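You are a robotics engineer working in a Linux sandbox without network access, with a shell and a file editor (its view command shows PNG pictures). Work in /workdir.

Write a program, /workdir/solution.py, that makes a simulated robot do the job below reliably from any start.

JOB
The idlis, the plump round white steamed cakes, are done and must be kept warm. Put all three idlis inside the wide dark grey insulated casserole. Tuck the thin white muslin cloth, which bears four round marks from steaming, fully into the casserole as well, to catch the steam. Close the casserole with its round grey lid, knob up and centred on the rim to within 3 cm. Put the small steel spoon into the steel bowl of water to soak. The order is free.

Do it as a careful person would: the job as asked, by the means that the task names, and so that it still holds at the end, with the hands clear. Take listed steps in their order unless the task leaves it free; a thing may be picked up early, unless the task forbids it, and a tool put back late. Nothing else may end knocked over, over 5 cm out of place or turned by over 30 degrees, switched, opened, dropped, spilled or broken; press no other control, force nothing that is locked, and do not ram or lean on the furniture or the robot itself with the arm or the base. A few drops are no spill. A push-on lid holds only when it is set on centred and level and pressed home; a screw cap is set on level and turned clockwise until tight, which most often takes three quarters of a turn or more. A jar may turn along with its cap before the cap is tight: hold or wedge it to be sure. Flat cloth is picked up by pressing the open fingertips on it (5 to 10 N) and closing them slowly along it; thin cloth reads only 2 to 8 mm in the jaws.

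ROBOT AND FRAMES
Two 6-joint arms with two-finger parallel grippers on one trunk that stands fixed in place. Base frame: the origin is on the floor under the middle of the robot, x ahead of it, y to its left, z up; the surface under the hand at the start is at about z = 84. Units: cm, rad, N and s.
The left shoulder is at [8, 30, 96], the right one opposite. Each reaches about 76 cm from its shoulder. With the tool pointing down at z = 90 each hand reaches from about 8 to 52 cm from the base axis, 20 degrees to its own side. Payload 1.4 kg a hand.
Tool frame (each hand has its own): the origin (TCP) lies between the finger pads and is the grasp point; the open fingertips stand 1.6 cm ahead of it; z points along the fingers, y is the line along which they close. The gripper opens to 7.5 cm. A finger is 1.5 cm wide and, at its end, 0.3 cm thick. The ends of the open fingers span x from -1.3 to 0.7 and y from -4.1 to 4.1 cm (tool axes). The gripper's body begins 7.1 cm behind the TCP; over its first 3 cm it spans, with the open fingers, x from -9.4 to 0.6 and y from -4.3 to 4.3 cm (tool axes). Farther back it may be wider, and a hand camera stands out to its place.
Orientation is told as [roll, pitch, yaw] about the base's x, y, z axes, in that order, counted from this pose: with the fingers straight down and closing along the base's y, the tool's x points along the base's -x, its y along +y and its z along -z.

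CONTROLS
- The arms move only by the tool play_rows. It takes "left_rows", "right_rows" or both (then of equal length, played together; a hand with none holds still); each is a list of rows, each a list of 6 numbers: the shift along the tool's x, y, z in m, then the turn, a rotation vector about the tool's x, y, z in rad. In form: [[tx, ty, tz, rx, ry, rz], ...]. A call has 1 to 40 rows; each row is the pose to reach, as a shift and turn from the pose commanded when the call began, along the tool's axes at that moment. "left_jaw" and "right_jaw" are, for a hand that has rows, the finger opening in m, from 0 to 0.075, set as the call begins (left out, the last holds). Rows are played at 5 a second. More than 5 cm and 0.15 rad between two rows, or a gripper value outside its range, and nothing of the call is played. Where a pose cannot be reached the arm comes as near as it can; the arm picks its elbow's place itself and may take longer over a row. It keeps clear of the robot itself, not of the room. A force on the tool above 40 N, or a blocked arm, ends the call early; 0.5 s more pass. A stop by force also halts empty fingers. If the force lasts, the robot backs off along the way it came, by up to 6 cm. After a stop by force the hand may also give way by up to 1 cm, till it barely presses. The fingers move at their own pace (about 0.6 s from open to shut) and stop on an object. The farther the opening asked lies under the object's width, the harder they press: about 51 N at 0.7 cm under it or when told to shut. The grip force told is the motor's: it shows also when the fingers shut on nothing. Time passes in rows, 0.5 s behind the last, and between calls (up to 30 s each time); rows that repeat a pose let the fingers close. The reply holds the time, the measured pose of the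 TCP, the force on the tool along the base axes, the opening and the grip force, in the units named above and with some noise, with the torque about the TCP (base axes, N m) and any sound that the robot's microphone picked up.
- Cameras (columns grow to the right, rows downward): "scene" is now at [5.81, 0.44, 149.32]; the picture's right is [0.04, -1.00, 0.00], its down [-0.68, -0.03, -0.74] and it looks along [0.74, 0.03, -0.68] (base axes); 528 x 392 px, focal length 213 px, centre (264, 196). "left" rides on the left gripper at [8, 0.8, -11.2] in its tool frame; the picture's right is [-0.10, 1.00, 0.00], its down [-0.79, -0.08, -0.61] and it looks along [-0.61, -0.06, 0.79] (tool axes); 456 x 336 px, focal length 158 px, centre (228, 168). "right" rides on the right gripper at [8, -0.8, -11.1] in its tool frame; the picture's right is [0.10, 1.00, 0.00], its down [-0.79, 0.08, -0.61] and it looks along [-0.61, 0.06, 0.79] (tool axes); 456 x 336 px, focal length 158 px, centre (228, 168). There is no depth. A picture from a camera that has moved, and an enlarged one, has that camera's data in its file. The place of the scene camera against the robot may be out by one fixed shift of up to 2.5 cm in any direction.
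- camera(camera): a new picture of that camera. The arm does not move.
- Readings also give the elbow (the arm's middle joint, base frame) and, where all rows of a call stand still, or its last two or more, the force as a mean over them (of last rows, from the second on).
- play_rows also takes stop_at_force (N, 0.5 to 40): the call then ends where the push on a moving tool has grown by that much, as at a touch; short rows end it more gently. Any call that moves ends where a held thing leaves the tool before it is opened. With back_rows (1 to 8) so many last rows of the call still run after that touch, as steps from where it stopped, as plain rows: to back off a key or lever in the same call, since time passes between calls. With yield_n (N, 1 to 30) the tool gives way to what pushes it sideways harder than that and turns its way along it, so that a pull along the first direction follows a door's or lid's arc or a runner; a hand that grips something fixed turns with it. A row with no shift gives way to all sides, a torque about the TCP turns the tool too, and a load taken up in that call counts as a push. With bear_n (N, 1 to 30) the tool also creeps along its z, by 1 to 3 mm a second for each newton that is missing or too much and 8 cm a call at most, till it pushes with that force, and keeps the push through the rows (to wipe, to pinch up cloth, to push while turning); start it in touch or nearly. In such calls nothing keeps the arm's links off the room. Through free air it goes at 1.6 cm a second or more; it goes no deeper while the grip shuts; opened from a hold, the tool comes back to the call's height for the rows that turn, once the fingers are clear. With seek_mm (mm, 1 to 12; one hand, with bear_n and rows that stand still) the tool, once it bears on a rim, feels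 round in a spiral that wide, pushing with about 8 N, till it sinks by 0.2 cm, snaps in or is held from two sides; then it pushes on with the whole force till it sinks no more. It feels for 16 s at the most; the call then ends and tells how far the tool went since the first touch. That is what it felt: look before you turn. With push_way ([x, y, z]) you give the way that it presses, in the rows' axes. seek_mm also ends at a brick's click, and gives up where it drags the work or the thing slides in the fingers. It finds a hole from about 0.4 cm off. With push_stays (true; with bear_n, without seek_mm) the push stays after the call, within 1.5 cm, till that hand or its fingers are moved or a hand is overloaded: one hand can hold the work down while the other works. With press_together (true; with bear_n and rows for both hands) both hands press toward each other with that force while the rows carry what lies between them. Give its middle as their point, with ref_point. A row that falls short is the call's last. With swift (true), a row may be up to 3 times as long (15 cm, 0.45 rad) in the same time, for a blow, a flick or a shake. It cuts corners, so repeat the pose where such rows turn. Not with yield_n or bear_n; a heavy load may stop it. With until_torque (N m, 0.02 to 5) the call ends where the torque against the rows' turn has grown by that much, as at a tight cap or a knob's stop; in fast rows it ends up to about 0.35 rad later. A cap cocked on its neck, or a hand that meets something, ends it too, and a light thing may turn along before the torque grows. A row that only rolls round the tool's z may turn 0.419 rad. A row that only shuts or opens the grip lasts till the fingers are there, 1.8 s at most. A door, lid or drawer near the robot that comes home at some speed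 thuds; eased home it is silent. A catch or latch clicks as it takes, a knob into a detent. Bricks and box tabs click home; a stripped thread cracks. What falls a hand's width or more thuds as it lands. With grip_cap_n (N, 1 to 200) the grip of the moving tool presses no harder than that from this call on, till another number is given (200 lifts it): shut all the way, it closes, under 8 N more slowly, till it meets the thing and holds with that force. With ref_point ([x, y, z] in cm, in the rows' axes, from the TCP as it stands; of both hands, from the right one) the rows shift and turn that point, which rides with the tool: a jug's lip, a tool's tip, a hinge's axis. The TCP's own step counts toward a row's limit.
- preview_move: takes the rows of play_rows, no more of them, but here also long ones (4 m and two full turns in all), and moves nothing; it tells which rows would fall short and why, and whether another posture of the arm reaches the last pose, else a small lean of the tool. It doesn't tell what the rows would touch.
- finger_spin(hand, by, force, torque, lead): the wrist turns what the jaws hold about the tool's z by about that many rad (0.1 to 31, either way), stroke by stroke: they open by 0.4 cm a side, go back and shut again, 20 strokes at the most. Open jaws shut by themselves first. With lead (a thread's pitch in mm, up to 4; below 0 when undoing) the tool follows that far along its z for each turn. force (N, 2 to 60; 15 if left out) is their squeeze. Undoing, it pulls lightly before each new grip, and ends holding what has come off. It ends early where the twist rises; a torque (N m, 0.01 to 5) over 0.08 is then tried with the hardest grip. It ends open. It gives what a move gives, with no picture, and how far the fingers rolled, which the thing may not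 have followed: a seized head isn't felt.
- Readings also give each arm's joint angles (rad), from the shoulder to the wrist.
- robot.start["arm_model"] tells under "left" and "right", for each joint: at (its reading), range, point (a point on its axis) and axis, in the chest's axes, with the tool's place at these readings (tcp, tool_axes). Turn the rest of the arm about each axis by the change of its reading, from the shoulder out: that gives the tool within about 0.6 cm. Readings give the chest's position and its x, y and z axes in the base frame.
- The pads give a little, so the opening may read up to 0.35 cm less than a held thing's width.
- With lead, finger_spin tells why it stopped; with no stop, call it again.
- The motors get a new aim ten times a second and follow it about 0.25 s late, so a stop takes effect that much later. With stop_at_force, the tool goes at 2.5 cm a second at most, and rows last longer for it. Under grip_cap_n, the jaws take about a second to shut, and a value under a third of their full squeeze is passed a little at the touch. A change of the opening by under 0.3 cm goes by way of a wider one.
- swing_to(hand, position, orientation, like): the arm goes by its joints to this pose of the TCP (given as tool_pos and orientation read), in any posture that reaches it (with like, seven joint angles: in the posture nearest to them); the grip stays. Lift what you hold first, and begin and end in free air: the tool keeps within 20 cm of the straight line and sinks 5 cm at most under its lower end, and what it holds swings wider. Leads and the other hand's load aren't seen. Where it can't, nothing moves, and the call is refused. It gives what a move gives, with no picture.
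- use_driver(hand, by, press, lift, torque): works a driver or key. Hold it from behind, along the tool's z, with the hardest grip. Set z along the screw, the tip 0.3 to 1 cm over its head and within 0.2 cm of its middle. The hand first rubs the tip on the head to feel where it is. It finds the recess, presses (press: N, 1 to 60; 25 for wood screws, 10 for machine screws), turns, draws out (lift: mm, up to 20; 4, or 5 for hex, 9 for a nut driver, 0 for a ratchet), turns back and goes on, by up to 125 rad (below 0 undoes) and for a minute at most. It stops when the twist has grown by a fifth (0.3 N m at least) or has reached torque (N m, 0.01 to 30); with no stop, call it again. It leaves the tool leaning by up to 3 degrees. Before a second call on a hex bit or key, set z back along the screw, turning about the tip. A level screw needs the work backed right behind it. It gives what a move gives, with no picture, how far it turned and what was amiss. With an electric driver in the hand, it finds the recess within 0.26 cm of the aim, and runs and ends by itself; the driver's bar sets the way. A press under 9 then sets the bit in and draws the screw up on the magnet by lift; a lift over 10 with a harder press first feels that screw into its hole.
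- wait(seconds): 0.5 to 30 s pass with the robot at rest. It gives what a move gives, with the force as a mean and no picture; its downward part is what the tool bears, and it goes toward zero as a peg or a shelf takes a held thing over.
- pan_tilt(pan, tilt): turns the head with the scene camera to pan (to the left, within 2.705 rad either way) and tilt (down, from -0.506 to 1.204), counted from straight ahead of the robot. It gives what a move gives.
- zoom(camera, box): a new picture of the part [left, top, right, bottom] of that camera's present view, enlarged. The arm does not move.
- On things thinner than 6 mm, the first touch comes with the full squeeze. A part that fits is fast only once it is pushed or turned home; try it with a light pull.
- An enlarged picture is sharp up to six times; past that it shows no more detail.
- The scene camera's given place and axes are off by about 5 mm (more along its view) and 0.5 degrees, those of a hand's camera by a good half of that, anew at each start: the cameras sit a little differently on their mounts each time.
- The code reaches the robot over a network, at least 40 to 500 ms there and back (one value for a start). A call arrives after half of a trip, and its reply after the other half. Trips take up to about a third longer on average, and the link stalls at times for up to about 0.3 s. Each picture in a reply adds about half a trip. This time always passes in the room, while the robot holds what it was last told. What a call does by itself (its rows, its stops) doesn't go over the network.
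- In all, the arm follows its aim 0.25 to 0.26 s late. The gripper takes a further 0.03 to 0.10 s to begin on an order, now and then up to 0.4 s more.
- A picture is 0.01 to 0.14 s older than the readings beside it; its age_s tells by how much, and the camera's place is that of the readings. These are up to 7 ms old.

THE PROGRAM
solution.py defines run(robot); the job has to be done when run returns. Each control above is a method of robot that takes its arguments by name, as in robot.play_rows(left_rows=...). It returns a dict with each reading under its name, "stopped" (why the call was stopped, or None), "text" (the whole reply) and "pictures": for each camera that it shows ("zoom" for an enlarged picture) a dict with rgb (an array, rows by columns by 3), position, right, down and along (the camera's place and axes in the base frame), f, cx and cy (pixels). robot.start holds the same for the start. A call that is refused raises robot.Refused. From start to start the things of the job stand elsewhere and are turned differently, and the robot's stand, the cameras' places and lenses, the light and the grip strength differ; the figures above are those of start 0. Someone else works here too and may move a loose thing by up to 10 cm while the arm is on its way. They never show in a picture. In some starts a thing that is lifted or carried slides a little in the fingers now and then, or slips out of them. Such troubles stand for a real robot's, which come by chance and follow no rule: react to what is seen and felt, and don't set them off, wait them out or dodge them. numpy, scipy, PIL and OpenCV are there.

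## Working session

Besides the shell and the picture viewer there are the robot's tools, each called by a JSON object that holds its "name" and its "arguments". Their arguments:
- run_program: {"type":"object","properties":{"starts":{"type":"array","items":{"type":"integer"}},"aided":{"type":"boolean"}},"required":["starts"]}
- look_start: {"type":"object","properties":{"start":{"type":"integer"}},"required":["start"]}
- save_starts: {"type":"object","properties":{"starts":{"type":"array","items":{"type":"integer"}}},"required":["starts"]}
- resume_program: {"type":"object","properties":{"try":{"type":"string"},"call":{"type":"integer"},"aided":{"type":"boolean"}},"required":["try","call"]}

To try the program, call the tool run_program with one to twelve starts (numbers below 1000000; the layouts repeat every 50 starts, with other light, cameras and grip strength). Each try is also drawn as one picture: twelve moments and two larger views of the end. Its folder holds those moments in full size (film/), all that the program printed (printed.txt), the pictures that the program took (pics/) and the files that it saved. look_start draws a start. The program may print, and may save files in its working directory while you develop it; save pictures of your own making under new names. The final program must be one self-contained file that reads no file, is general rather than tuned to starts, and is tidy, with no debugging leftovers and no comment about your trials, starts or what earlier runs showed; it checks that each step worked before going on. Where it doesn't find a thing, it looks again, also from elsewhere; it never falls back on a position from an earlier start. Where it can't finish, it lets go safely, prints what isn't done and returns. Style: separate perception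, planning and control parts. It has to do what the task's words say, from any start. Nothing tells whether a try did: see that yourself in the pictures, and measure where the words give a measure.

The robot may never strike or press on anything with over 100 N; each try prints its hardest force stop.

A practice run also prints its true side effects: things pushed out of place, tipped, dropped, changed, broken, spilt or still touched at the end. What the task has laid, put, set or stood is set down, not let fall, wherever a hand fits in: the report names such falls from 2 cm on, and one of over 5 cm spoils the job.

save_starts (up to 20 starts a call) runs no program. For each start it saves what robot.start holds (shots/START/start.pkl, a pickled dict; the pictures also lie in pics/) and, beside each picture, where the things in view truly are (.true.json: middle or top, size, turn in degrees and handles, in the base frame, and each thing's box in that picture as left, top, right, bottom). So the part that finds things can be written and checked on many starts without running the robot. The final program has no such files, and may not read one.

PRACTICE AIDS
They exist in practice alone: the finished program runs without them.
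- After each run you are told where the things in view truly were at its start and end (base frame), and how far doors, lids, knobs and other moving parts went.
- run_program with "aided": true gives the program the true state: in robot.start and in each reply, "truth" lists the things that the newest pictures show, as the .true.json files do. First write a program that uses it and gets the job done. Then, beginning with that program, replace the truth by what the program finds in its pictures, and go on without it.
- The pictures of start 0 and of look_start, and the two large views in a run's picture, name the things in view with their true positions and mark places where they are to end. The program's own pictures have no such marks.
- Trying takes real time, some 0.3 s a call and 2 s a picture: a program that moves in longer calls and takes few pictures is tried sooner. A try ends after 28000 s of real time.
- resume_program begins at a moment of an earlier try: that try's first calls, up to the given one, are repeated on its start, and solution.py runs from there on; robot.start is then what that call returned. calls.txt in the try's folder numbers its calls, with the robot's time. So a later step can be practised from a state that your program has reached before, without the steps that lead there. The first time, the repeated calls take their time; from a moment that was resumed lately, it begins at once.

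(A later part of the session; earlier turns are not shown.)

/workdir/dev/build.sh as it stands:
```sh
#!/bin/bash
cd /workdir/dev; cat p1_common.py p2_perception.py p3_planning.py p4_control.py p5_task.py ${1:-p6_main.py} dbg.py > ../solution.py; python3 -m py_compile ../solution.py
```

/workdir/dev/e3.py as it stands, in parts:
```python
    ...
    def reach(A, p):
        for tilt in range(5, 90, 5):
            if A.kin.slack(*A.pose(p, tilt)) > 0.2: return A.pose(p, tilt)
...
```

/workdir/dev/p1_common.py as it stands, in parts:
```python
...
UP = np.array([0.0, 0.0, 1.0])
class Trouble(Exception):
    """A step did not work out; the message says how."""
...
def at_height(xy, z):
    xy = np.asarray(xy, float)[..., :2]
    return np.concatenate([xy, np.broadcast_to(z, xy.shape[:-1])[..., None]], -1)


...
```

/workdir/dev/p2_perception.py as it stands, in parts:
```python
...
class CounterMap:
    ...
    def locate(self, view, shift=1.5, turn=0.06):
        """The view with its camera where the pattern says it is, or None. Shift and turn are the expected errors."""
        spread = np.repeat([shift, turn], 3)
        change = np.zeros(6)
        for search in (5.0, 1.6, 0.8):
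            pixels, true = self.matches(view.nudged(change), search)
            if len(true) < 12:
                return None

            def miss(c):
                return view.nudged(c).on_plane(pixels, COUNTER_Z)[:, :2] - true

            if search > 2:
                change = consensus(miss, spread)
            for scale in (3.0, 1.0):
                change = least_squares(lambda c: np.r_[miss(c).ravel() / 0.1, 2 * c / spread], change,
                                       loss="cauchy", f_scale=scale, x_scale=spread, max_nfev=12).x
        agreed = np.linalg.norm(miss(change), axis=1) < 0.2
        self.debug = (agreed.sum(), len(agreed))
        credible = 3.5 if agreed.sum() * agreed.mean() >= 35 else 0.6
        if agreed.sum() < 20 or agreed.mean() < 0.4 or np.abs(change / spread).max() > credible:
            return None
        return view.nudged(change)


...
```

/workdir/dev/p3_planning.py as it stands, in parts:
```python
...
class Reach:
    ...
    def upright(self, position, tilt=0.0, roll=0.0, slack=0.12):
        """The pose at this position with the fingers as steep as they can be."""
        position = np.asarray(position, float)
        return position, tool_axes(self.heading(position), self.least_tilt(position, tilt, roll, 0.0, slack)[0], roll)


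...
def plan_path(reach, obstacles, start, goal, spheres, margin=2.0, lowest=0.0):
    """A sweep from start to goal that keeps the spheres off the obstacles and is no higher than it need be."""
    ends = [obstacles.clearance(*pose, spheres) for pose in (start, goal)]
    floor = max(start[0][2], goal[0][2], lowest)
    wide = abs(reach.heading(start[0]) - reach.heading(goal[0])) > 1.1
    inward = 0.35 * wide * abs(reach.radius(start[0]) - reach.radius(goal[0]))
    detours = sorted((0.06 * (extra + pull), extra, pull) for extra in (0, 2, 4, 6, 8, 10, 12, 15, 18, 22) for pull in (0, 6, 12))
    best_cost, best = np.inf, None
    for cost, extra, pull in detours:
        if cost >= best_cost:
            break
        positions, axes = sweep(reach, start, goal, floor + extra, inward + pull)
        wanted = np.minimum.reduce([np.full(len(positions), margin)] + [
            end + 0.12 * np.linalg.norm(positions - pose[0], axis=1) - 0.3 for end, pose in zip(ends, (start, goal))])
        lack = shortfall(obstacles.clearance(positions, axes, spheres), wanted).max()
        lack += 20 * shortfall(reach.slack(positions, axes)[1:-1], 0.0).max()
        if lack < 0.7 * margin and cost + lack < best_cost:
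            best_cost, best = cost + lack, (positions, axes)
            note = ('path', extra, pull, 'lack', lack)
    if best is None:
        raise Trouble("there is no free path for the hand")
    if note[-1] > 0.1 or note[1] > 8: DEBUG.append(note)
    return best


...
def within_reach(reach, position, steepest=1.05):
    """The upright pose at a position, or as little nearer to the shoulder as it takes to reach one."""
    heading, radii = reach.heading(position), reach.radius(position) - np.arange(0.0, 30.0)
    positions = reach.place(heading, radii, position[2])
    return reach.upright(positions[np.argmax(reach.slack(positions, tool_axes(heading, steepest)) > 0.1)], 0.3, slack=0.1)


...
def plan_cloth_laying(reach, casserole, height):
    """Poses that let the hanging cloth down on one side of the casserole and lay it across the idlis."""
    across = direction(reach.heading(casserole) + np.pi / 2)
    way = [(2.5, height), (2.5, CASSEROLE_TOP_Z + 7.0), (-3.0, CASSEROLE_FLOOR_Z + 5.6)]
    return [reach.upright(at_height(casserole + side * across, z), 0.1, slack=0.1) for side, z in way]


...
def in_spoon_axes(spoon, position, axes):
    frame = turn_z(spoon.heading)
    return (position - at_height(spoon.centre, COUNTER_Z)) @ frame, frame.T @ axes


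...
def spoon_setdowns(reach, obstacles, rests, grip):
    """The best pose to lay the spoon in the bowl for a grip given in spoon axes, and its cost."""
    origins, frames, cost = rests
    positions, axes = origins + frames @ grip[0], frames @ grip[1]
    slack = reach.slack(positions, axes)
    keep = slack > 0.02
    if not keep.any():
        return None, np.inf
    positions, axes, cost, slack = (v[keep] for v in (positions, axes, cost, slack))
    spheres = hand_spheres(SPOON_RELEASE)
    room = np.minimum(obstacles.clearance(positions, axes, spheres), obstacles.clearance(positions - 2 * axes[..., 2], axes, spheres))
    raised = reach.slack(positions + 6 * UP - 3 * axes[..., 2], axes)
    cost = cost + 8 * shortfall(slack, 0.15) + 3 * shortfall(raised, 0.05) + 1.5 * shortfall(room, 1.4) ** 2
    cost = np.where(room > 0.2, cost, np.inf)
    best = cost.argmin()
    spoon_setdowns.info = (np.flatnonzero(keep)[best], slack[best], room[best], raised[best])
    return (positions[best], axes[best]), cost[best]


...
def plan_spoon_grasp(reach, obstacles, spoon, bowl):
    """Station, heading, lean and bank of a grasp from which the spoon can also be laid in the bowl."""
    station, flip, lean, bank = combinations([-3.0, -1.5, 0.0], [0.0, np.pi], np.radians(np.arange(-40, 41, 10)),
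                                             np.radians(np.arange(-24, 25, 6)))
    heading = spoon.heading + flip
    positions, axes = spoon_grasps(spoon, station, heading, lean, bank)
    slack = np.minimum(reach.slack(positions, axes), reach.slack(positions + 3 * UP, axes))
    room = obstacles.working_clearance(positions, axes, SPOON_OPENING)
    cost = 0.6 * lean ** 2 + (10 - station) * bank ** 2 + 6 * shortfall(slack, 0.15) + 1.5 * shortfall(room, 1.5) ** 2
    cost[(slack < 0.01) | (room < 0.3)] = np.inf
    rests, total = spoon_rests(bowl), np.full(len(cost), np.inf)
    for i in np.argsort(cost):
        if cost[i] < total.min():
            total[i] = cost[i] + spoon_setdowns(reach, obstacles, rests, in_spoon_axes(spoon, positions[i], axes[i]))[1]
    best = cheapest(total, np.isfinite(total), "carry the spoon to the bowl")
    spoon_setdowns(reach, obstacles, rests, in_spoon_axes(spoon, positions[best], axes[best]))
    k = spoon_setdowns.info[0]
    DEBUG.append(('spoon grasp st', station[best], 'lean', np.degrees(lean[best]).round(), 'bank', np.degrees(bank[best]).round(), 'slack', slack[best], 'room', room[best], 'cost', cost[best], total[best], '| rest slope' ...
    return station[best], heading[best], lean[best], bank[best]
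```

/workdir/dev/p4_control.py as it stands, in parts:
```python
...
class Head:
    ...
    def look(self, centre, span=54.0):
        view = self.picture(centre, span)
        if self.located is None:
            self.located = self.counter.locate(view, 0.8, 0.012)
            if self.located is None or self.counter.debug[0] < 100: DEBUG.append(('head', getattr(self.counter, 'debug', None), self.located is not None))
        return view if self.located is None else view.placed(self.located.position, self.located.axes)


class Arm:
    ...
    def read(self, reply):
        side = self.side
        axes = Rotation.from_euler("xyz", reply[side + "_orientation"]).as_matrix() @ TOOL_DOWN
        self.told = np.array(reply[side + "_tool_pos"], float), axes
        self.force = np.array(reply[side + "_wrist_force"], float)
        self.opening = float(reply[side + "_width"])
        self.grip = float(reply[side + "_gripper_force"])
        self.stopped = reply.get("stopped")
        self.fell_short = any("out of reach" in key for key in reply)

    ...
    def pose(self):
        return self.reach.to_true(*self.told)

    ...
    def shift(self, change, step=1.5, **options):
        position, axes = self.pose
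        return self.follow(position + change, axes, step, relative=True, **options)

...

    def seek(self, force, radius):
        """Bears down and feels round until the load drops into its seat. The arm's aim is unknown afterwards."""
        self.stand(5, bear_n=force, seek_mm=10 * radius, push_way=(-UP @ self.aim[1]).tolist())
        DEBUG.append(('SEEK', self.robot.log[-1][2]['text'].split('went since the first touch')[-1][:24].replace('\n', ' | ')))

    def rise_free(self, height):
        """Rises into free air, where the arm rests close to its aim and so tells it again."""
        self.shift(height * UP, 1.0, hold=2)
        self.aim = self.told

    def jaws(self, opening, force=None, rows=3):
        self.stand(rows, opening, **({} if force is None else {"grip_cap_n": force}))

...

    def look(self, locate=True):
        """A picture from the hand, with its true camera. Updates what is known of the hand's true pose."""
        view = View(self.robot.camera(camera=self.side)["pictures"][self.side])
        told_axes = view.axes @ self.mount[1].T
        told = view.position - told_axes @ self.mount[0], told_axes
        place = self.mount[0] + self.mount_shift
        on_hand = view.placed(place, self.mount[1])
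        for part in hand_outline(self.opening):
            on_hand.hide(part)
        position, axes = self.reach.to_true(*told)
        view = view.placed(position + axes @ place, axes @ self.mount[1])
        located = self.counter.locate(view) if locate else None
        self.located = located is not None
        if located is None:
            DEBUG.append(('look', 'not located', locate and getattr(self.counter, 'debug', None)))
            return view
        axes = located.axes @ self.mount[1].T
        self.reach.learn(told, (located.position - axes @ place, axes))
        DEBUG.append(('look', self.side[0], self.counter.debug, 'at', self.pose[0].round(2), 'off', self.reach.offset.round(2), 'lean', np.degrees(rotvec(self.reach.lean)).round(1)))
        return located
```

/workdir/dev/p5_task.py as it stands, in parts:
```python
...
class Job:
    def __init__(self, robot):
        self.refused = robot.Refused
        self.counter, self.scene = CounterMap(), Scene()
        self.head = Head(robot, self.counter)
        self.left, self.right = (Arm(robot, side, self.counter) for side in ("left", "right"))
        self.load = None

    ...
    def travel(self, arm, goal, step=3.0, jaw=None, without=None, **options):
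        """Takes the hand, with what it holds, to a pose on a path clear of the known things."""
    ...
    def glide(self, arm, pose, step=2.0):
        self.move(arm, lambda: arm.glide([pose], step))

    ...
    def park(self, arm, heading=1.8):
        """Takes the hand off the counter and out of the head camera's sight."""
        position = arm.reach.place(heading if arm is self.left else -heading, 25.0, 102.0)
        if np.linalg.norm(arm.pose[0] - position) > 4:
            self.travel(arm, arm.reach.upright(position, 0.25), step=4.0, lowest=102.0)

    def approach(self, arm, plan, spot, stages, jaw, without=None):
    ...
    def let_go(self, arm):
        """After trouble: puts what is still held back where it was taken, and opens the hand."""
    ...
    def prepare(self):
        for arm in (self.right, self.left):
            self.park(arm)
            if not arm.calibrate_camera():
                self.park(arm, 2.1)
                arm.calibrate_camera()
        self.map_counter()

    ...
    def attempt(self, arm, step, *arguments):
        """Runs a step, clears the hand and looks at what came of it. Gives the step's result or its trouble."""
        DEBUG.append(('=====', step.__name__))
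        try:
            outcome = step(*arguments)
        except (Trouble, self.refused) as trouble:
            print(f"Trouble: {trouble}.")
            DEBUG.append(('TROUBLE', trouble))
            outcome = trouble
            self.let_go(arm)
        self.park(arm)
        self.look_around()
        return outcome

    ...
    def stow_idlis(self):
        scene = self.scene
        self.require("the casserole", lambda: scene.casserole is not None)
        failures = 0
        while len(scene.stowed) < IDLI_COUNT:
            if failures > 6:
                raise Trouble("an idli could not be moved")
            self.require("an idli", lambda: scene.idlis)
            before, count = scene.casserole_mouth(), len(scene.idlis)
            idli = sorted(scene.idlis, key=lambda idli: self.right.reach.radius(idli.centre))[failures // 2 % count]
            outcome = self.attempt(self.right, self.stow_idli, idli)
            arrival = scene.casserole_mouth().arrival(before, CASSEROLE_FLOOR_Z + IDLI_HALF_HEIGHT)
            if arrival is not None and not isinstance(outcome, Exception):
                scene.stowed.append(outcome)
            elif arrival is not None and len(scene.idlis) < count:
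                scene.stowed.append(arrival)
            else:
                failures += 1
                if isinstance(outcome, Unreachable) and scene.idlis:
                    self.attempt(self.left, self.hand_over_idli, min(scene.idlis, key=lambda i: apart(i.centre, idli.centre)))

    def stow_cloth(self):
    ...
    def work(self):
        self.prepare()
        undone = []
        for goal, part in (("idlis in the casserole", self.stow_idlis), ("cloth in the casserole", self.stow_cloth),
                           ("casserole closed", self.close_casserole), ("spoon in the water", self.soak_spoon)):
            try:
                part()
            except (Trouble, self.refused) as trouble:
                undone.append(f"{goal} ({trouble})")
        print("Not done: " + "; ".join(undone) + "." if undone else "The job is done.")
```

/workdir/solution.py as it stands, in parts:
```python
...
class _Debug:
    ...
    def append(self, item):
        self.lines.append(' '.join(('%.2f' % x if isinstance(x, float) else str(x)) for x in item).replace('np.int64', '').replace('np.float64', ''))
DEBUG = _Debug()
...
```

```bash
cd /workdir/dev && sed -n 268,436p p3_planning.py
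```

```text
    for radius, weight in ((IDLI_RADIUS + 1.0, 3.0), (10.0, 2.0)):
        cost += weight * hidden_share(scene.casserole, positions + IDLI_HOVER * UP + axes @ CAMERA_PLACE, idli.centre + radius * ring)
    best = cheapest(cost, (slack > 0.01) & (room > 0.2), "grasp an idli")
    DEBUG.append(('idli grasp', 'w', width[best].round(2), 'min', width.min().round(2), 'tilt', np.degrees(tilt[best]).round(), 'roll', np.degrees(roll[best]).round(), 'slack', slack[best].round(2), 'room', room[best].round(1)))
    return positions[best], axes[best]


@dataclass
class Held:
    """A flat thing in the fingers: its middle and its upward normal in tool axes."""
    middle: np.ndarray
    normal: np.ndarray

    def disc(self, radius, thickness):
        first = unit(np.cross(self.normal, [0.0, 1.0, 0.0]))
        ring = direction(np.linspace(0, 2 * np.pi, 16, endpoint=False)) @ np.array([first, np.cross(self.normal, first)])
        return np.c_[self.middle + (radius - thickness) * ring, np.full(16, thickness)]


def idli_setdown(reach, obstacles, held, spots, floor_z, spot_costs):
    """The best pose that sets the held idli down on one of the spots."""
    index, turn, tilt, swing = combinations(np.arange(len(spots)), np.radians(np.arange(-110, 111, 10)),
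                                            np.radians(np.arange(-5, 36, 5)), np.radians([-10, 0, 10]))
    axes = tool_axes(reach.heading(spots[index]), tilt, turn, swing)
    slope = np.arccos(np.clip(axes[:, 2] @ held.normal, -1, 1))
    lift = np.hypot(IDLI_HALF_HEIGHT * np.cos(slope), IDLI_RADIUS * np.sin(slope))
    positions = at_height(spots[index], floor_z + lift) - axes @ held.middle
    positions[:, 2] = np.maximum(positions[:, 2], floor_z + 0.2 + lowest_tip(axes, JAW_OPEN))
    slack = reach.slack(positions, axes)
    keep = (slack > 0.02) & (slope < 0.8)
    index, axes, slope, positions, slack = (v[keep] for v in (index, axes, slope, positions, slack))
    room = np.minimum.reduce([obstacles.working_clearance(positions + rise * UP, axes, JAW_OPEN) for rise in (0, 3)])
    cost = spot_costs[index] + 3 * slope ** 2 + 6 * shortfall(slack, 0.12) + 2 * shortfall(room, 1.6) ** 2
    best = cheapest(cost, room > 0.3, "set an idli down")
    DEBUG.append(('idli put', spots[index[best]].round(1), 'slope', np.degrees(slope[best]).round(), np.degrees(wrist_angles(reach.heading(positions[best]), axes[best])).round(), 'slack', slack[best].round(2), 'room', room[best].round(1), 'cost', cost[best].round(2)))
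    return positions[best], axes[best]


def plan_idli_stowing(reach, scene, held):
    """A pose that sets the held idli on the casserole's floor and leaves room for the remaining ones."""
    bearing, out = combinations(np.radians(np.arange(0, 360, 15)), [1.5, 3.5, 5.0, 6.5])
    spots = scene.casserole + out[:, None] * direction(bearing + reach.heading(scene.casserole))
    cost = np.zeros(len(spots))
    for other in scene.stowed:
        cost += 0.6 * shortfall(apart(spots, scene.casserole + other), 8.8) ** 2
    remaining = IDLI_COUNT - 1 - len(scene.stowed)
    if remaining > 0:
        cost += 0.3 * shortfall(out, 5.0)
        cost += 0.03 * remaining * np.abs(reach.radius(spots) - reach.radius(scene.casserole) - 2.0)
    return idli_setdown(reach, obstacles_in(scene), held, spots, CASSEROLE_FLOOR_Z, cost)


def plan_idli_handover(reach, other_reach, scene, held):
    """A pose that sets the held idli on a free part of the counter near the other arm."""
    spots = np.c_[tuple(combinations(np.arange(46.0, 57.0, 2.5), np.arange(-12.0, 16.0, 2.5)))]
    obstacles = obstacles_in(scene)
    free = obstacles.distance(at_height(spots, COUNTER_Z + 0.5), counter=False)
    if scene.spoon is not None:
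        spine = scene.spoon.centre + np.outer(SPOON_STATIONS, direction(scene.spoon.heading))
        free = np.minimum(free, apart(spots[:, None], spine).min(1))
    cost = 0.3 * shortfall(free, 8.0) ** 2 + 0.15 * shortfall(50.0, other_reach.radius(spots)) + 50 * (free < IDLI_RADIUS + 1)
    return idli_setdown(reach, obstacles, held, spots, COUNTER_Z, cost)


CLOTH_OPENING = 6.0


def pinch_depth(cloth, position, axes):
    """How far inside the cloth's outline both open fingertips come down."""
    tips = TIP_CORNERS[1] + np.outer([-0.5, 0.5], [0.0, CLOTH_OPENING, 0.0])
    return depth_within(cloth, transform(position, axes, tips)).min(-1)


def plan_cloth_pinch(reach, obstacles, cloth):
    """A pose with both fingertips on the cloth, as near its middle and as steep as reach allows."""
    spots = cloth[::max(len(cloth) // 250, 1)]
    index, turn, tilt = combinations(np.arange(len(spots)), np.radians([-75, -50, -30, -15, 0, 15, 30, 50, 75]),
                                     np.radians(np.arange(0, 64, 4)))
    spots = spots[index]
    axes = tool_axes(reach.heading(spots) + turn, tilt)
    positions = at_height(spots, COUNTER_Z + 0.1) - axes @ TIP_CORNERS[1]
    slack = np.minimum(reach.slack(positions, axes), reach.slack(positions + 2 * UP, axes))
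    spots, axes, positions, slack, tilt, turn = (v[slack > 0.02] for v in (spots, axes, positions, slack, tilt, turn))
    inside = pinch_depth(cloth, positions, axes)
    room = np.minimum.reduce([obstacles.working_clearance(positions + rise * UP, axes, CLOTH_OPENING) for rise in (0, 4)])
    cost = (0.25 * apart(spots, cloth.mean(0)) + shortfall(inside, 3.0) ** 2 + 4 * tilt ** 2 + 0.3 * np.abs(turn)
            + 6 * shortfall(slack, 0.15) + 1.5 * shortfall(room, 1.5) ** 2)
    best = cheapest(cost, (room > 0.3) & (inside > -0.5), "pinch the cloth")
    DEBUG.append(('cloth pinch', spots[best], 'from middle', apart(spots[best], cloth.mean(0)), 'inside', inside[best], 'tilt', np.degrees(tilt[best]), np.degrees(turn[best]), 'slack', slack[best], 'room', room[best]))
    return positions[best], axes[best]


RIM_OPENING = 4.0


def plan_rim_pinch(reach, casserole, bearing):
    """A pose with both fingertips on the casserole's rim, closing along it."""
    spot = at_height(casserole + (CASSEROLE_LIP - 0.3) * direction(bearing), CASSEROLE_TOP_Z + 0.1)
    flip, tilt, swing = combinations([0.0, np.pi], np.radians(np.arange(-50, 51, 5)), np.radians(np.arange(-30, 31, 5)))
    axes = tool_axes(bearing + flip, tilt, 0.0, swing)
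    positions = spot - axes @ TIP_CORNERS.mean(0)
    slack = np.minimum(reach.slack(positions, axes), reach.slack(positions + 3 * UP, axes))
    best = cheapest(tilt ** 2 + 6 * swing ** 2 + 6 * shortfall(slack, 0.1), slack > 0.01, "pinch the cloth on the rim")
    return positions[best], axes[best]


def within_reach(reach, position, steepest=1.05):
    """The upright pose at a position, or as little nearer to the shoulder as it takes to reach one."""
    heading, radii = reach.heading(position), reach.radius(position) - np.arange(0.0, 30.0)
    positions = reach.place(heading, radii, position[2])
    return reach.upright(positions[np.argmax(reach.slack(positions, tool_axes(heading, steepest)) > 0.1)], 0.3, slack=0.1)


def plan_cloth_lift(reach, cloth, pinch, lid):
    """Poses that lift the cloth clear. An edge that lies at the lid may be caught under it and is pulled upward."""
    height = min(CASSEROLE_TOP_Z + apart(cloth, pinch).max() + 1.0, 116.0)
    spot = pinch[:2]
    if lid is not None and apart(cloth, lid).min() < LID_RADIUS + 3.0:
        spot = lid + LID_RADIUS * unit(cloth[apart(cloth, lid) < LID_RADIUS + 3.0].mean(0) - lid)
    taut = max(apart(spot, pinch), 6.0)
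    way = [at_height(0.6 * pinch[:2] + 0.4 * spot, COUNTER_Z + 0.6 * taut + 2), at_height(spot, COUNTER_Z + taut + 1),
           at_height(spot, COUNTER_Z + taut + 6), at_height(spot, height)]
    return [within_reach(reach, position) for position in way]


def plan_cloth_laying(reach, casserole, height):
    """Poses that let the hanging cloth down on one side of the casserole and lay it across the idlis."""
    across = direction(reach.heading(casserole) + np.pi / 2)
    way = [(2.5, height), (2.5, CASSEROLE_TOP_Z + 7.0), (-3.0, CASSEROLE_FLOOR_Z + 5.6)]
    return [reach.upright(at_height(casserole + side * across, z), 0.1, slack=0.1) for side, z in way]


KNOB_GRIP = np.array([-0.3, 0.0, 0.1])
KNOB_GRIP_HEIGHT = LID_HEIGHT - 0.35
LID_GIVE = 0.5  # how much farther out a lid hangs than it lay, as the hand gives under it


def knob_pose(centre, foot_z, axes, grip=KNOB_GRIP):
    """The pose with these axes that has the knob of a level lid at the point grip between the pads."""
    return at_height(centre, foot_z + KNOB_GRIP_HEIGHT) - axes @ grip, axes


def knob_grip(centre, foot_z, position, axes):
    """Where between the pads the knob is once the fingers have closed on it at this pose."""
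    return (at_height(centre, foot_z + KNOB_GRIP_HEIGHT) - position) @ axes * [1, 0, 1]


def plan_knob_grasp(reach, obstacles, lid, foot_z, casserole):
    """A grasp on the knob whose tilt also serves to carry the lid over the rim and set it on level."""
    turn, tilt = combinations(np.radians(np.arange(-45, 46, 15)), np.radians(np.arange(10, 68, 2)))
    positions, axes = knob_pose(lid, foot_z, tool_axes(reach.heading(lid) + turn, tilt))
    seated, seated_axes = knob_pose(casserole, CASSEROLE_SEAT_Z, tool_axes(reach.heading(casserole) + turn, tilt))
    slack = np.minimum.reduce([reach.slack(positions, axes), reach.slack(positions + 3 * UP, axes),
                               reach.slack(seated, seated_axes), reach.slack(seated + 4 * UP, seated_axes)])
    carried = reach.slack(at_height(positions, seated[:, 2] + 3), axes)
    room = obstacles.working_clearance(positions, axes, JAW_OPEN)
    cost = tilt + 0.3 * np.abs(turn) + 10 * shortfall(slack, 0.15) + 1.5 * shortfall(carried, 0.05) + shortfall(room, 1.0)
    best = cheapest(cost, (slack > 0.01) & (room > 0.0), "grasp the lid")
    DEBUG.append(('knob grasp tilt', np.degrees(tilt[best]), np.degrees(turn[best]), 'slack', slack[best], 'carried', carried[best], 'room', room[best]))
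    return positions[best], axes[best]


def lid_spheres(position, axes, lid, foot_z):
    """Spheres in tool axes along the edge of a lid that is grasped at this pose."""
    edge = at_height(lid + (LID_RADIUS - 0.5) * direction(np.linspace(0, 2 * np.pi, 48, endpoint=False)), foot_z + 0.5)
    return np.c_[(edge - position) @ axes, np.full(48, 0.5)]


SPOON_OPENING, SPOON_RELEASE = 3.2, 2.4
```

```bash
cd /workdir/dev && sed -n 258,464p p2_perception.py
```

```text
        centre, size = fit[:2], fit[2]
    return centre, size, np.mean(np.abs(apart(rim, centre) - size) < 0.15)


def darkening(colours):
    return -ndimage.gaussian_filter1d(colours.mean(-1), 2.0, axis=1, order=1, mode="nearest")


def greening(colours):
    green = np.log(colours + 6) @ np.float32([-0.6, 1.0, -0.4])
    change = ndimage.gaussian_filter1d(green, 3.0, axis=1, order=1, mode="nearest")
    step = ndimage.gaussian_filter1d(np.log(colours.mean(-1) + 8), 2.0, axis=1, order=1, mode="nearest")
    return 4 * change + np.abs(step)


def bright_line(colours):
    return -ndimage.gaussian_filter1d(np.log(colours.mean(-1) + 8), 3.0, axis=1, order=2, mode="nearest")


def disc_level(view, centre, z, inner, outer):
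    """Colours that are in view within a horizontal annulus."""
    angles = np.linspace(0, 2 * np.pi, 48, endpoint=False)
    points = np.asarray(centre)[:2] + direction(angles)[:, None] * np.linspace(inner, outer, 6)[None, :, None]
    colours, seen = view.sample(at_height(points, z))
    return colours[seen] if seen.mean() > 0.3 else np.full((1, 3), np.nan)


def ring_candidates(view, near, span, z, radius, count=4):
    top = Overhead.around(view, near, span + radius + 1, z, 0.2)
    score = top.ring_match(radius) * (apart(top.points, near) < span)
    return top.peaks(score, 2.0, count)


def fit_lip(view, centre):
    """The casserole's bright outer lip, told from the seat just inside it by its size."""
    radii = np.arange(11.5, 17.0, 0.04)
    angles, colours, seen = radial_profiles(view, centre, CASSEROLE_TOP_Z, radii)
    ridge = np.tanh(bright_line(colours) / 0.01) * seen[:, None]
    steps = np.arange(-1.6, 1.61, 0.08)
    sizes = CASSEROLE_LIP + (np.arange(-0.1, 0.51, 0.1) if seen.mean() > 0.7 else np.zeros(1))
    options = np.stack(np.meshgrid(steps, steps, sizes), -1).reshape(-1, 3)
    index = np.round((options[:, 2:] + options[:, :2] @ direction(angles).T - radii[0]) / 0.04).astype(int)
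    best = options[ridge[np.arange(len(angles)), np.clip(index, 0, len(radii) - 1)].sum(1).argmax()]
    return fit_circle(view, centre + best[:2], CASSEROLE_TOP_Z, best[2], 0.35, bright_line)


def find_casserole(view, near, span, least=0.6):
    for centre, score in ring_candidates(view, near, span, CASSEROLE_TOP_Z, CASSEROLE_LIP, 1):
        centre, radius, support = fit_lip(view, centre)
        DEBUG.append(('cas', np.round(centre, 1), round(score, 2), np.round(radius, 2), round(support, 2)))
        if score > least and support > 0.8 * least:
            return centre
    return None


def find_bowl(view, near, span):
    for centre, score in ring_candidates(view, near, span, BOWL_TOP_Z, BOWL_RADIUS, 3):
        centre, radius, support = fit_circle(view, centre, BOWL_TOP_Z, BOWL_RADIUS, 0.7, darkening)
        DEBUG.append(('bowl', round(score, 2), np.round(radius, 2), round(support, 2)))
        if score > 0.45 and support > 0.5:
            return centre
    return None


def find_knob(view, near, span, foot_z=COUNTER_Z, least=1.7):
    """The middle of a level lid whose edge rests at foot_z, from its pale knob and its outline."""
    z = foot_z + LID_HEIGHT
    outline = Overhead.around(view, near, span + LID_RADIUS + 1, foot_z + LID_EDGE_HEIGHT, 0.2)
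    rim = ndimage.maximum_filter(outline.ring_match(LID_RADIUS), 7)
    found = []
    for centre, score in ring_candidates(view, near, span, z, KNOB_RADIUS, 12):
        index = np.round((centre - outline.origin) / outline.cell).astype(int)
        found.append((score + rim[tuple(index)], score, centre))
    for total, score, centre in sorted(found, key=lambda f: -f[0])[:2]:
        centre, radius, support = fit_circle(view, centre, z, KNOB_RADIUS, 0.6, darkening)
        DEBUG.append(('knob', round(score, 2), round(total - score, 2), np.round(radius, 2), round(support, 2)))
        if total + support > least and total - score > 0.15 and abs(radius - KNOB_RADIUS) < 0.45:
            return centre
    return None


@dataclass
class Idli:
    centre: np.ndarray
    outline: np.ndarray


def trace_idli(view, centre, z):
    """The outline of a white round thing on the dark counter, or None."""
    radii = np.arange(1.6, 6.0, 0.04)
    for _ in range(2):
        angles, colours, _ = radial_profiles(view, centre, z, radii, 72)
        points = at_height(centre + direction(angles)[:, None] * radii[None, :, None], z)
        seen = view.sample(points)[1]
        drop = darkening(colours) * ndimage.binary_erosion(seen, np.ones((1, 7)), border_value=1)
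        reach = ndimage.median_filter(radii[drop.argmax(1)], 5, mode="wrap")
        index = (drop * (np.abs(radii - reach[:, None]) < 0.3)).argmax(1)
        rays = np.arange(72)
        inside = colours[rays, np.maximum(index - 14, 0)].mean(-1)
        outside = colours[rays, np.minimum(index + 14, len(radii) - 1)].mean(-1)
        good = (outside < 0.85 * inside) & seen[rays, np.minimum(index + 5, len(radii) - 1)]
        if good.mean() < max(0.7 * seen[:, radii.searchsorted(IDLI_RADIUS + 0.8)].mean(), 0.5):
            return None
        outline = points[rays, index, :2][good]
        centre = least_squares(lambda c: apart(outline, c) - c[2], np.r_[centre, IDLI_RADIUS]).x[:2]
    sizes = apart(outline, centre)
    body = disc_level(view, centre, z, 0.0, 2.4).mean(-1)
    ground = np.median(disc_level(view, centre, z, 4.9, 5.6).mean(-1)) / np.median(body)
    if 3.0 < sizes.mean() < 4.5 and np.percentile(body, 5) > 0.7 * np.median(body) and ground < min(0.78, 1.03 - sizes.std()):
        return Idli(centre, outline)
    return None


def find_idlis(view, near, span, rest_z=COUNTER_Z):
    z = rest_z + IDLI_HALF_HEIGHT
    top = Overhead.around(view, near, span + 7, z, 0.25)
    blob = (top.smooth(top.light, 1.6) - top.smooth(top.light, 4.0)) * top.seen * (apart(top.points, near) < span)
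    idlis = []
    for centre, score in top.peaks(blob, 2.5, 14):
        idli = trace_idli(view, centre, z) if score > 0.08 else None
        if idli is not None and all(apart(idli.centre, other.centre) > 4 for other in idlis):
            idlis.append(idli)
    return idlis


@dataclass
class Spoon:
    centre: np.ndarray
    heading: float


SPOON_STATIONS = np.array([-9.45, -9.0, -7.5, -4.0, 0.0, 2.8, 3.4, 4.2, 5.2, 6.2, 7.4, 8.6, 9.2, 9.45])
SPOON_HALF_WIDTHS = np.array([0.1, 0.55, 0.68, 0.55, 0.4, 0.35, 0.75, 1.5, 1.88, 1.95, 1.75, 1.2, 0.6, 0.1])
SPOON_HEIGHTS = np.array([0.35, 0.35, 0.35, 0.8, 1.45, 1.7, 1.55, 1.5, 1.42, 1.35, 1.25, 1.1, 1.05, 1.0])


def find_spoon(view, near, span):
    """The spoon's middle and the heading from its handle to its head."""
    along = np.linspace(-9.4, 9.4, 150)
    half = np.interp(along, SPOON_STATIONS, SPOON_HALF_WIDTHS)
    heights = np.tile(COUNTER_Z + np.interp(along, SPOON_STATIONS, SPOON_HEIGHTS), 6)
    side = along + 1j * half
    normal = 1j * np.gradient(side) / np.abs(np.gradient(side))
    border, normals = np.r_[side, side.conj()], np.r_[normal, normal.conj()]
    model = np.r_[border, along + 0.5j * half, along - 0.5j * half, border + 0.7 * normals]

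    def best(top, headings, centre, limit):
        edges, green = top.edges(), top.green(0.2)
        found = []
        for heading in headings:
            spin = np.exp(1j * heading)
            points = at_height(centre[:2] + np.c_[(model * spin).real, (model * spin).imag], heights)
            flat = view.seen_on(points, top.z)[:, :2] - centre[:2]
            shape = top.correlate(edges, flat[:300], (normals * spin).conj() ** 2 / 300)
            colour = top.correlate(green, flat[300:], np.repeat([-1, 1], 300) / 300)
            score = (shape + np.clip(6 * colour, -0.25, 0.25)) * (apart(top.points, centre) < limit)
            index = np.unravel_index(score.argmax(), top.shape)
            found.append((score[index], heading, top.xy(index)))
        return max(found, key=lambda f: f[0])

    z = COUNTER_Z + SPOON_HEIGHT
    _, heading, centre = best(Overhead.around(view, near, span + 10, z, 0.25), np.radians(np.arange(0, 360, 4)),
                              np.asarray(near), span)
    fine = Overhead.around(view, centre, 13, z, 0.1)
    score, heading, centre = best(fine, heading + np.radians(np.r_[-4:4.1, 177:183.1]), centre, 2.5)
    DEBUG.append(('spoon', round(score, 2), centre))
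    return Spoon(centre, heading) if score > 0.78 else None


FINGERTIPS = np.array([[0.55, -3.98, 1.6], [0.55, 3.98, 1.6]])


def fingertip_pixels(view, expected):
    """The pixels of the two dark fingertips, which point up in the picture, or None."""
    light = cv2.GaussianBlur(np.log(view.rgb.mean(-1) + 8), (0, 0), 1.0)
    size = view.f / 158.0
    tips = []
    for (u, v), outward in zip(expected, (-1, 1)):
        left, top = int(u - 16 * size), int(v - 14 * size)
        window = light[top:int(v + 30 * size), left:int(u + 16 * size)]
        seed = (int(26 * size + v - top), int(u - left + outward * 7 * size))
        dark, ground = window[seed], np.median(window[:int(10 * size)])
        labels, _ = ndimage.label(window < np.log((np.exp(dark) + np.exp(ground)) / 2))
        rows, columns = np.nonzero(labels == labels[seed])
        if ground < dark + 0.35 or rows.min() == 0:
            return None
        end = rows < rows.min() + 1.5 * size
        tips.append([left + columns[end].mean(), top + rows.min() - 0.5])
    return np.array(tips)


def mount_shift(view):
    """How far the hand camera sits from its told place; the view is in tool axes with the jaws open."""
    pixels = fingertip_pixels(view, view.project(FINGERTIPS))
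    if pixels is None:
        return None
    fit = least_squares(lambda d: (view.placed(view.position + d, view.axes).project(FINGERTIPS) - pixels).ravel(),
                        np.zeros(3))
    return fit.x if np.linalg.norm(fit.x) < 1.0 and np.abs(fit.fun).max() < view.f / 120 else None


def measure_casserole(view, centre):
    """The measure functions give a ring's view, height, true radius and measured radius."""
    return view, CASSEROLE_TOP_Z, CASSEROLE_LIP, fit_lip(view, centre)[1]


def measure_bowl(view, centre):
```

```bash
cd /workdir/dev && cp -r . ../dev_backup_1 2>/dev/null; python3 - <<'E'
import re
p=open('p5_task.py').read()
p=p.replace('''            if arrival is not None and not isinstance(outcome, Exception):
                scene.stowed.append(outcome)
            elif arrival is not None and len(scene.idlis) < count:
                scene.stowed.append(arrival)
''','''            gone = len(scene.idlis) < count
            if not isinstance(outcome, Exception) and (gone or arrival is not None):
                scene.stowed.append(outcome)
            elif gone and arrival is not None:
                scene.stowed.append(arrival)
''')
p=p.replace('''        self.refused = robot.Refused
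''','')
p=p.replace('''        except (Trouble, self.refused) as trouble:
            print(f"Trouble: {trouble}.")
            DEBUG.append(('TROUBLE', trouble))
            outcome = trouble
            self.let_go(arm)
        self.park(arm)
''','''        except Exception as trouble:
            print(f"Trouble: {trouble}.")
            DEBUG.append(('TROUBLE', trouble, '' if isinstance(trouble, Trouble) else traceback.format_exc()))
            outcome = trouble
            self.let_go(arm)
        self.park(arm)
''')
p=p.replace('''        if np.linalg.norm(arm.pose[0] - position) > 4:
            self.travel(arm, arm.reach.upright(position, 0.25), step=4.0, lowest=102.0)
''','''        for tries_left in (2, 1, 0):
            try:
                if np.linalg.norm(arm.pose[0] - position) > 4:
                    self.travel(arm, arm.reach.upright(position, 0.25), step=4.0, lowest=102.0)
                return
            except Trouble:
                DEBUG.append(('TROUBLE', 'parking'))
                if not tries_left:
                    raise
                arm.shift(4.0 * UP - 2.0 * arm.pose[1][:, 2])
''')
p=p.replace('''        self.prepare()
        undone = []
''','''        undone = []
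''')
p=p.replace('''            try:
                part()
            except (Trouble, self.refused) as trouble:
                undone.append(f"{goal} ({trouble})")
''','''            try:
                if not self.scene.sights:
                    self.prepare()
                part()
            except Exception as trouble:
                DEBUG.append(('TROUBLE', 'part', trouble, '' if isinstance(trouble, Trouble) else traceback.format_exc()))
                undone.append(f"{goal} ({trouble})")
''')
open('p5_task.py','w').write(p)

p=open('p4_control.py').read()
a=p.index('    def seek(self'); b=p.index('    def rise_free')
p=p[:a]+p[b:]
p=p.replace('''        self.force = np.array(reply[side + "_wrist_force"], float)
''','''        self.force = np.array(reply[side + "_wrist_force"], float)  # DEV
''').replace('''        self.grip = float(reply[side + "_gripper_force"])
''','''        self.grip = float(reply[side + "_gripper_force"])  # DEV
''')
p=p.replace('def look(self, locate=True):','def look(self):').replace('self.counter.locate(view) if locate else None\n        self.located = located is not None\n','self.counter.locate(view)\n').replace("locate and getattr(self.counter, 'debug', None)","getattr(self.counter, 'debug', None)")
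open('p4_control.py','w').write(p)
p=open('p2_perception.py').read()
p=p.replace("self.debug = (agreed.sum(), len(agreed))\n","self.debug = (agreed.sum(), len(agreed))  # DEV\n")
open('p2_perception.py','w').write(p)
p=open('p3_planning.py').read()
p=p.replace("note = ('path', extra, pull, 'lack', lack)\n","note = ('path', extra, pull, 'lack', lack)  # DEV\n")
p=p.replace("slack[best], room[best], raised[best])\n","slack[best], room[best], raised[best])  # DEV\n")
p=p.replace("in_spoon_axes(spoon, positions[best], axes[best]))\n    k = spoon_setdowns.info[0]\n","in_spoon_axes(spoon, positions[best], axes[best]))  # DEV\n    k = spoon_setdowns.info[0]  # DEV\n")
open('p3_planning.py','w').write(p)
E
cat > final.sh <<'E'
#!/bin/bash
# builds the clean solution
cd /workdir/dev; cat p1_common.py p2_perception.py p3_planning.py p4_control.py p5_task.py p6_main.py | grep -v 'DEBUG\|# DEV' > ../solution.py; python3 -m py_compile ../solution.py
E
chmod +x final.sh
cat > m_drop.py <<'E'


class DropJob(Job):
    share = None

    def lay_cloth(self, arm):
        if self.share is None:
            return Job.lay_cloth(self, arm)
        share, self.share = self.share, None
        start = arm.pose[0]
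        goal = plan_cloth_laying(arm.reach, self.scene.casserole, start[2])[0][0]
        spot = self.scene.lid + share * (self.scene.casserole - self.scene.lid)
        self.glide(arm, within_reach(arm.reach, at_height(spot, start[2])), 2.5)
        arm.jaws(5.0, force=200, rows=5)
        self.load = None
        raise Trouble("dropped on purpose")


def run(robot):
    job = DropJob(robot)
    job.prepare()
    job.share = [-0.15, 0.2, 0.45, 0.6][int(round(job.scene.casserole[1] * 0 + robot.start["right_tool_pos"][1] * 100)) % 4]
    print('share', job.share)
    job.stow_cloth()
    print('cloth done')
E
./build.sh m_drop.py; cat sumr.sh show.sh; ls ../tries 2>/dev/null | tail -3; ls ..
```

```text
#!/bin/bash
# sumr.sh RUN : key lines
for r in "$@"; do echo "--- $r"; W=400 /workdir/dev/show.sh $r | grep -oE '(=====.*|TROUBLE.*|SOUND.*|REQUIRE.*|SEEK.*|unseen.*|path [0-9].*|stopped in.{0,70}|not located.*|arrival.*|draped.*|Traceback.*|spot .* moved ([1-9]|0\.[5-9]).*|^head .*)' | sed 's/===== /\n/; s/stow_idli/I/; s/tuck_cloth/C/; s/close_lid/L/; s/lay_spoon/S/' | cut -c1-${W:-110} | tr '\n' '~' | sed 's/~~/\n/g; s/~/; /g'; echo; done
#!/bin/bash
# show.sh RUN [from-pattern]
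sed 's/#[0-9]* /\n&/g' /workdir/runs/$1/debug.txt | sed -n "/${2:-scene}/,\$p" | grep -v '^$' | grep -vE '^(idli \[|#[0-9]* (pic)? *$)' | sed 's/^\(#[0-9]*\) *\(pic\)\? */\1 /; s/  */ /g; s/\[ /[/g; s/ \]/]/g; s/array//g' | cut -c1-${W:-170}
__pycache__
dev
dev_backup_1
dev_bak_1813
pics
runs
shots
solution.py
start0
tab.py
tab2.py
```

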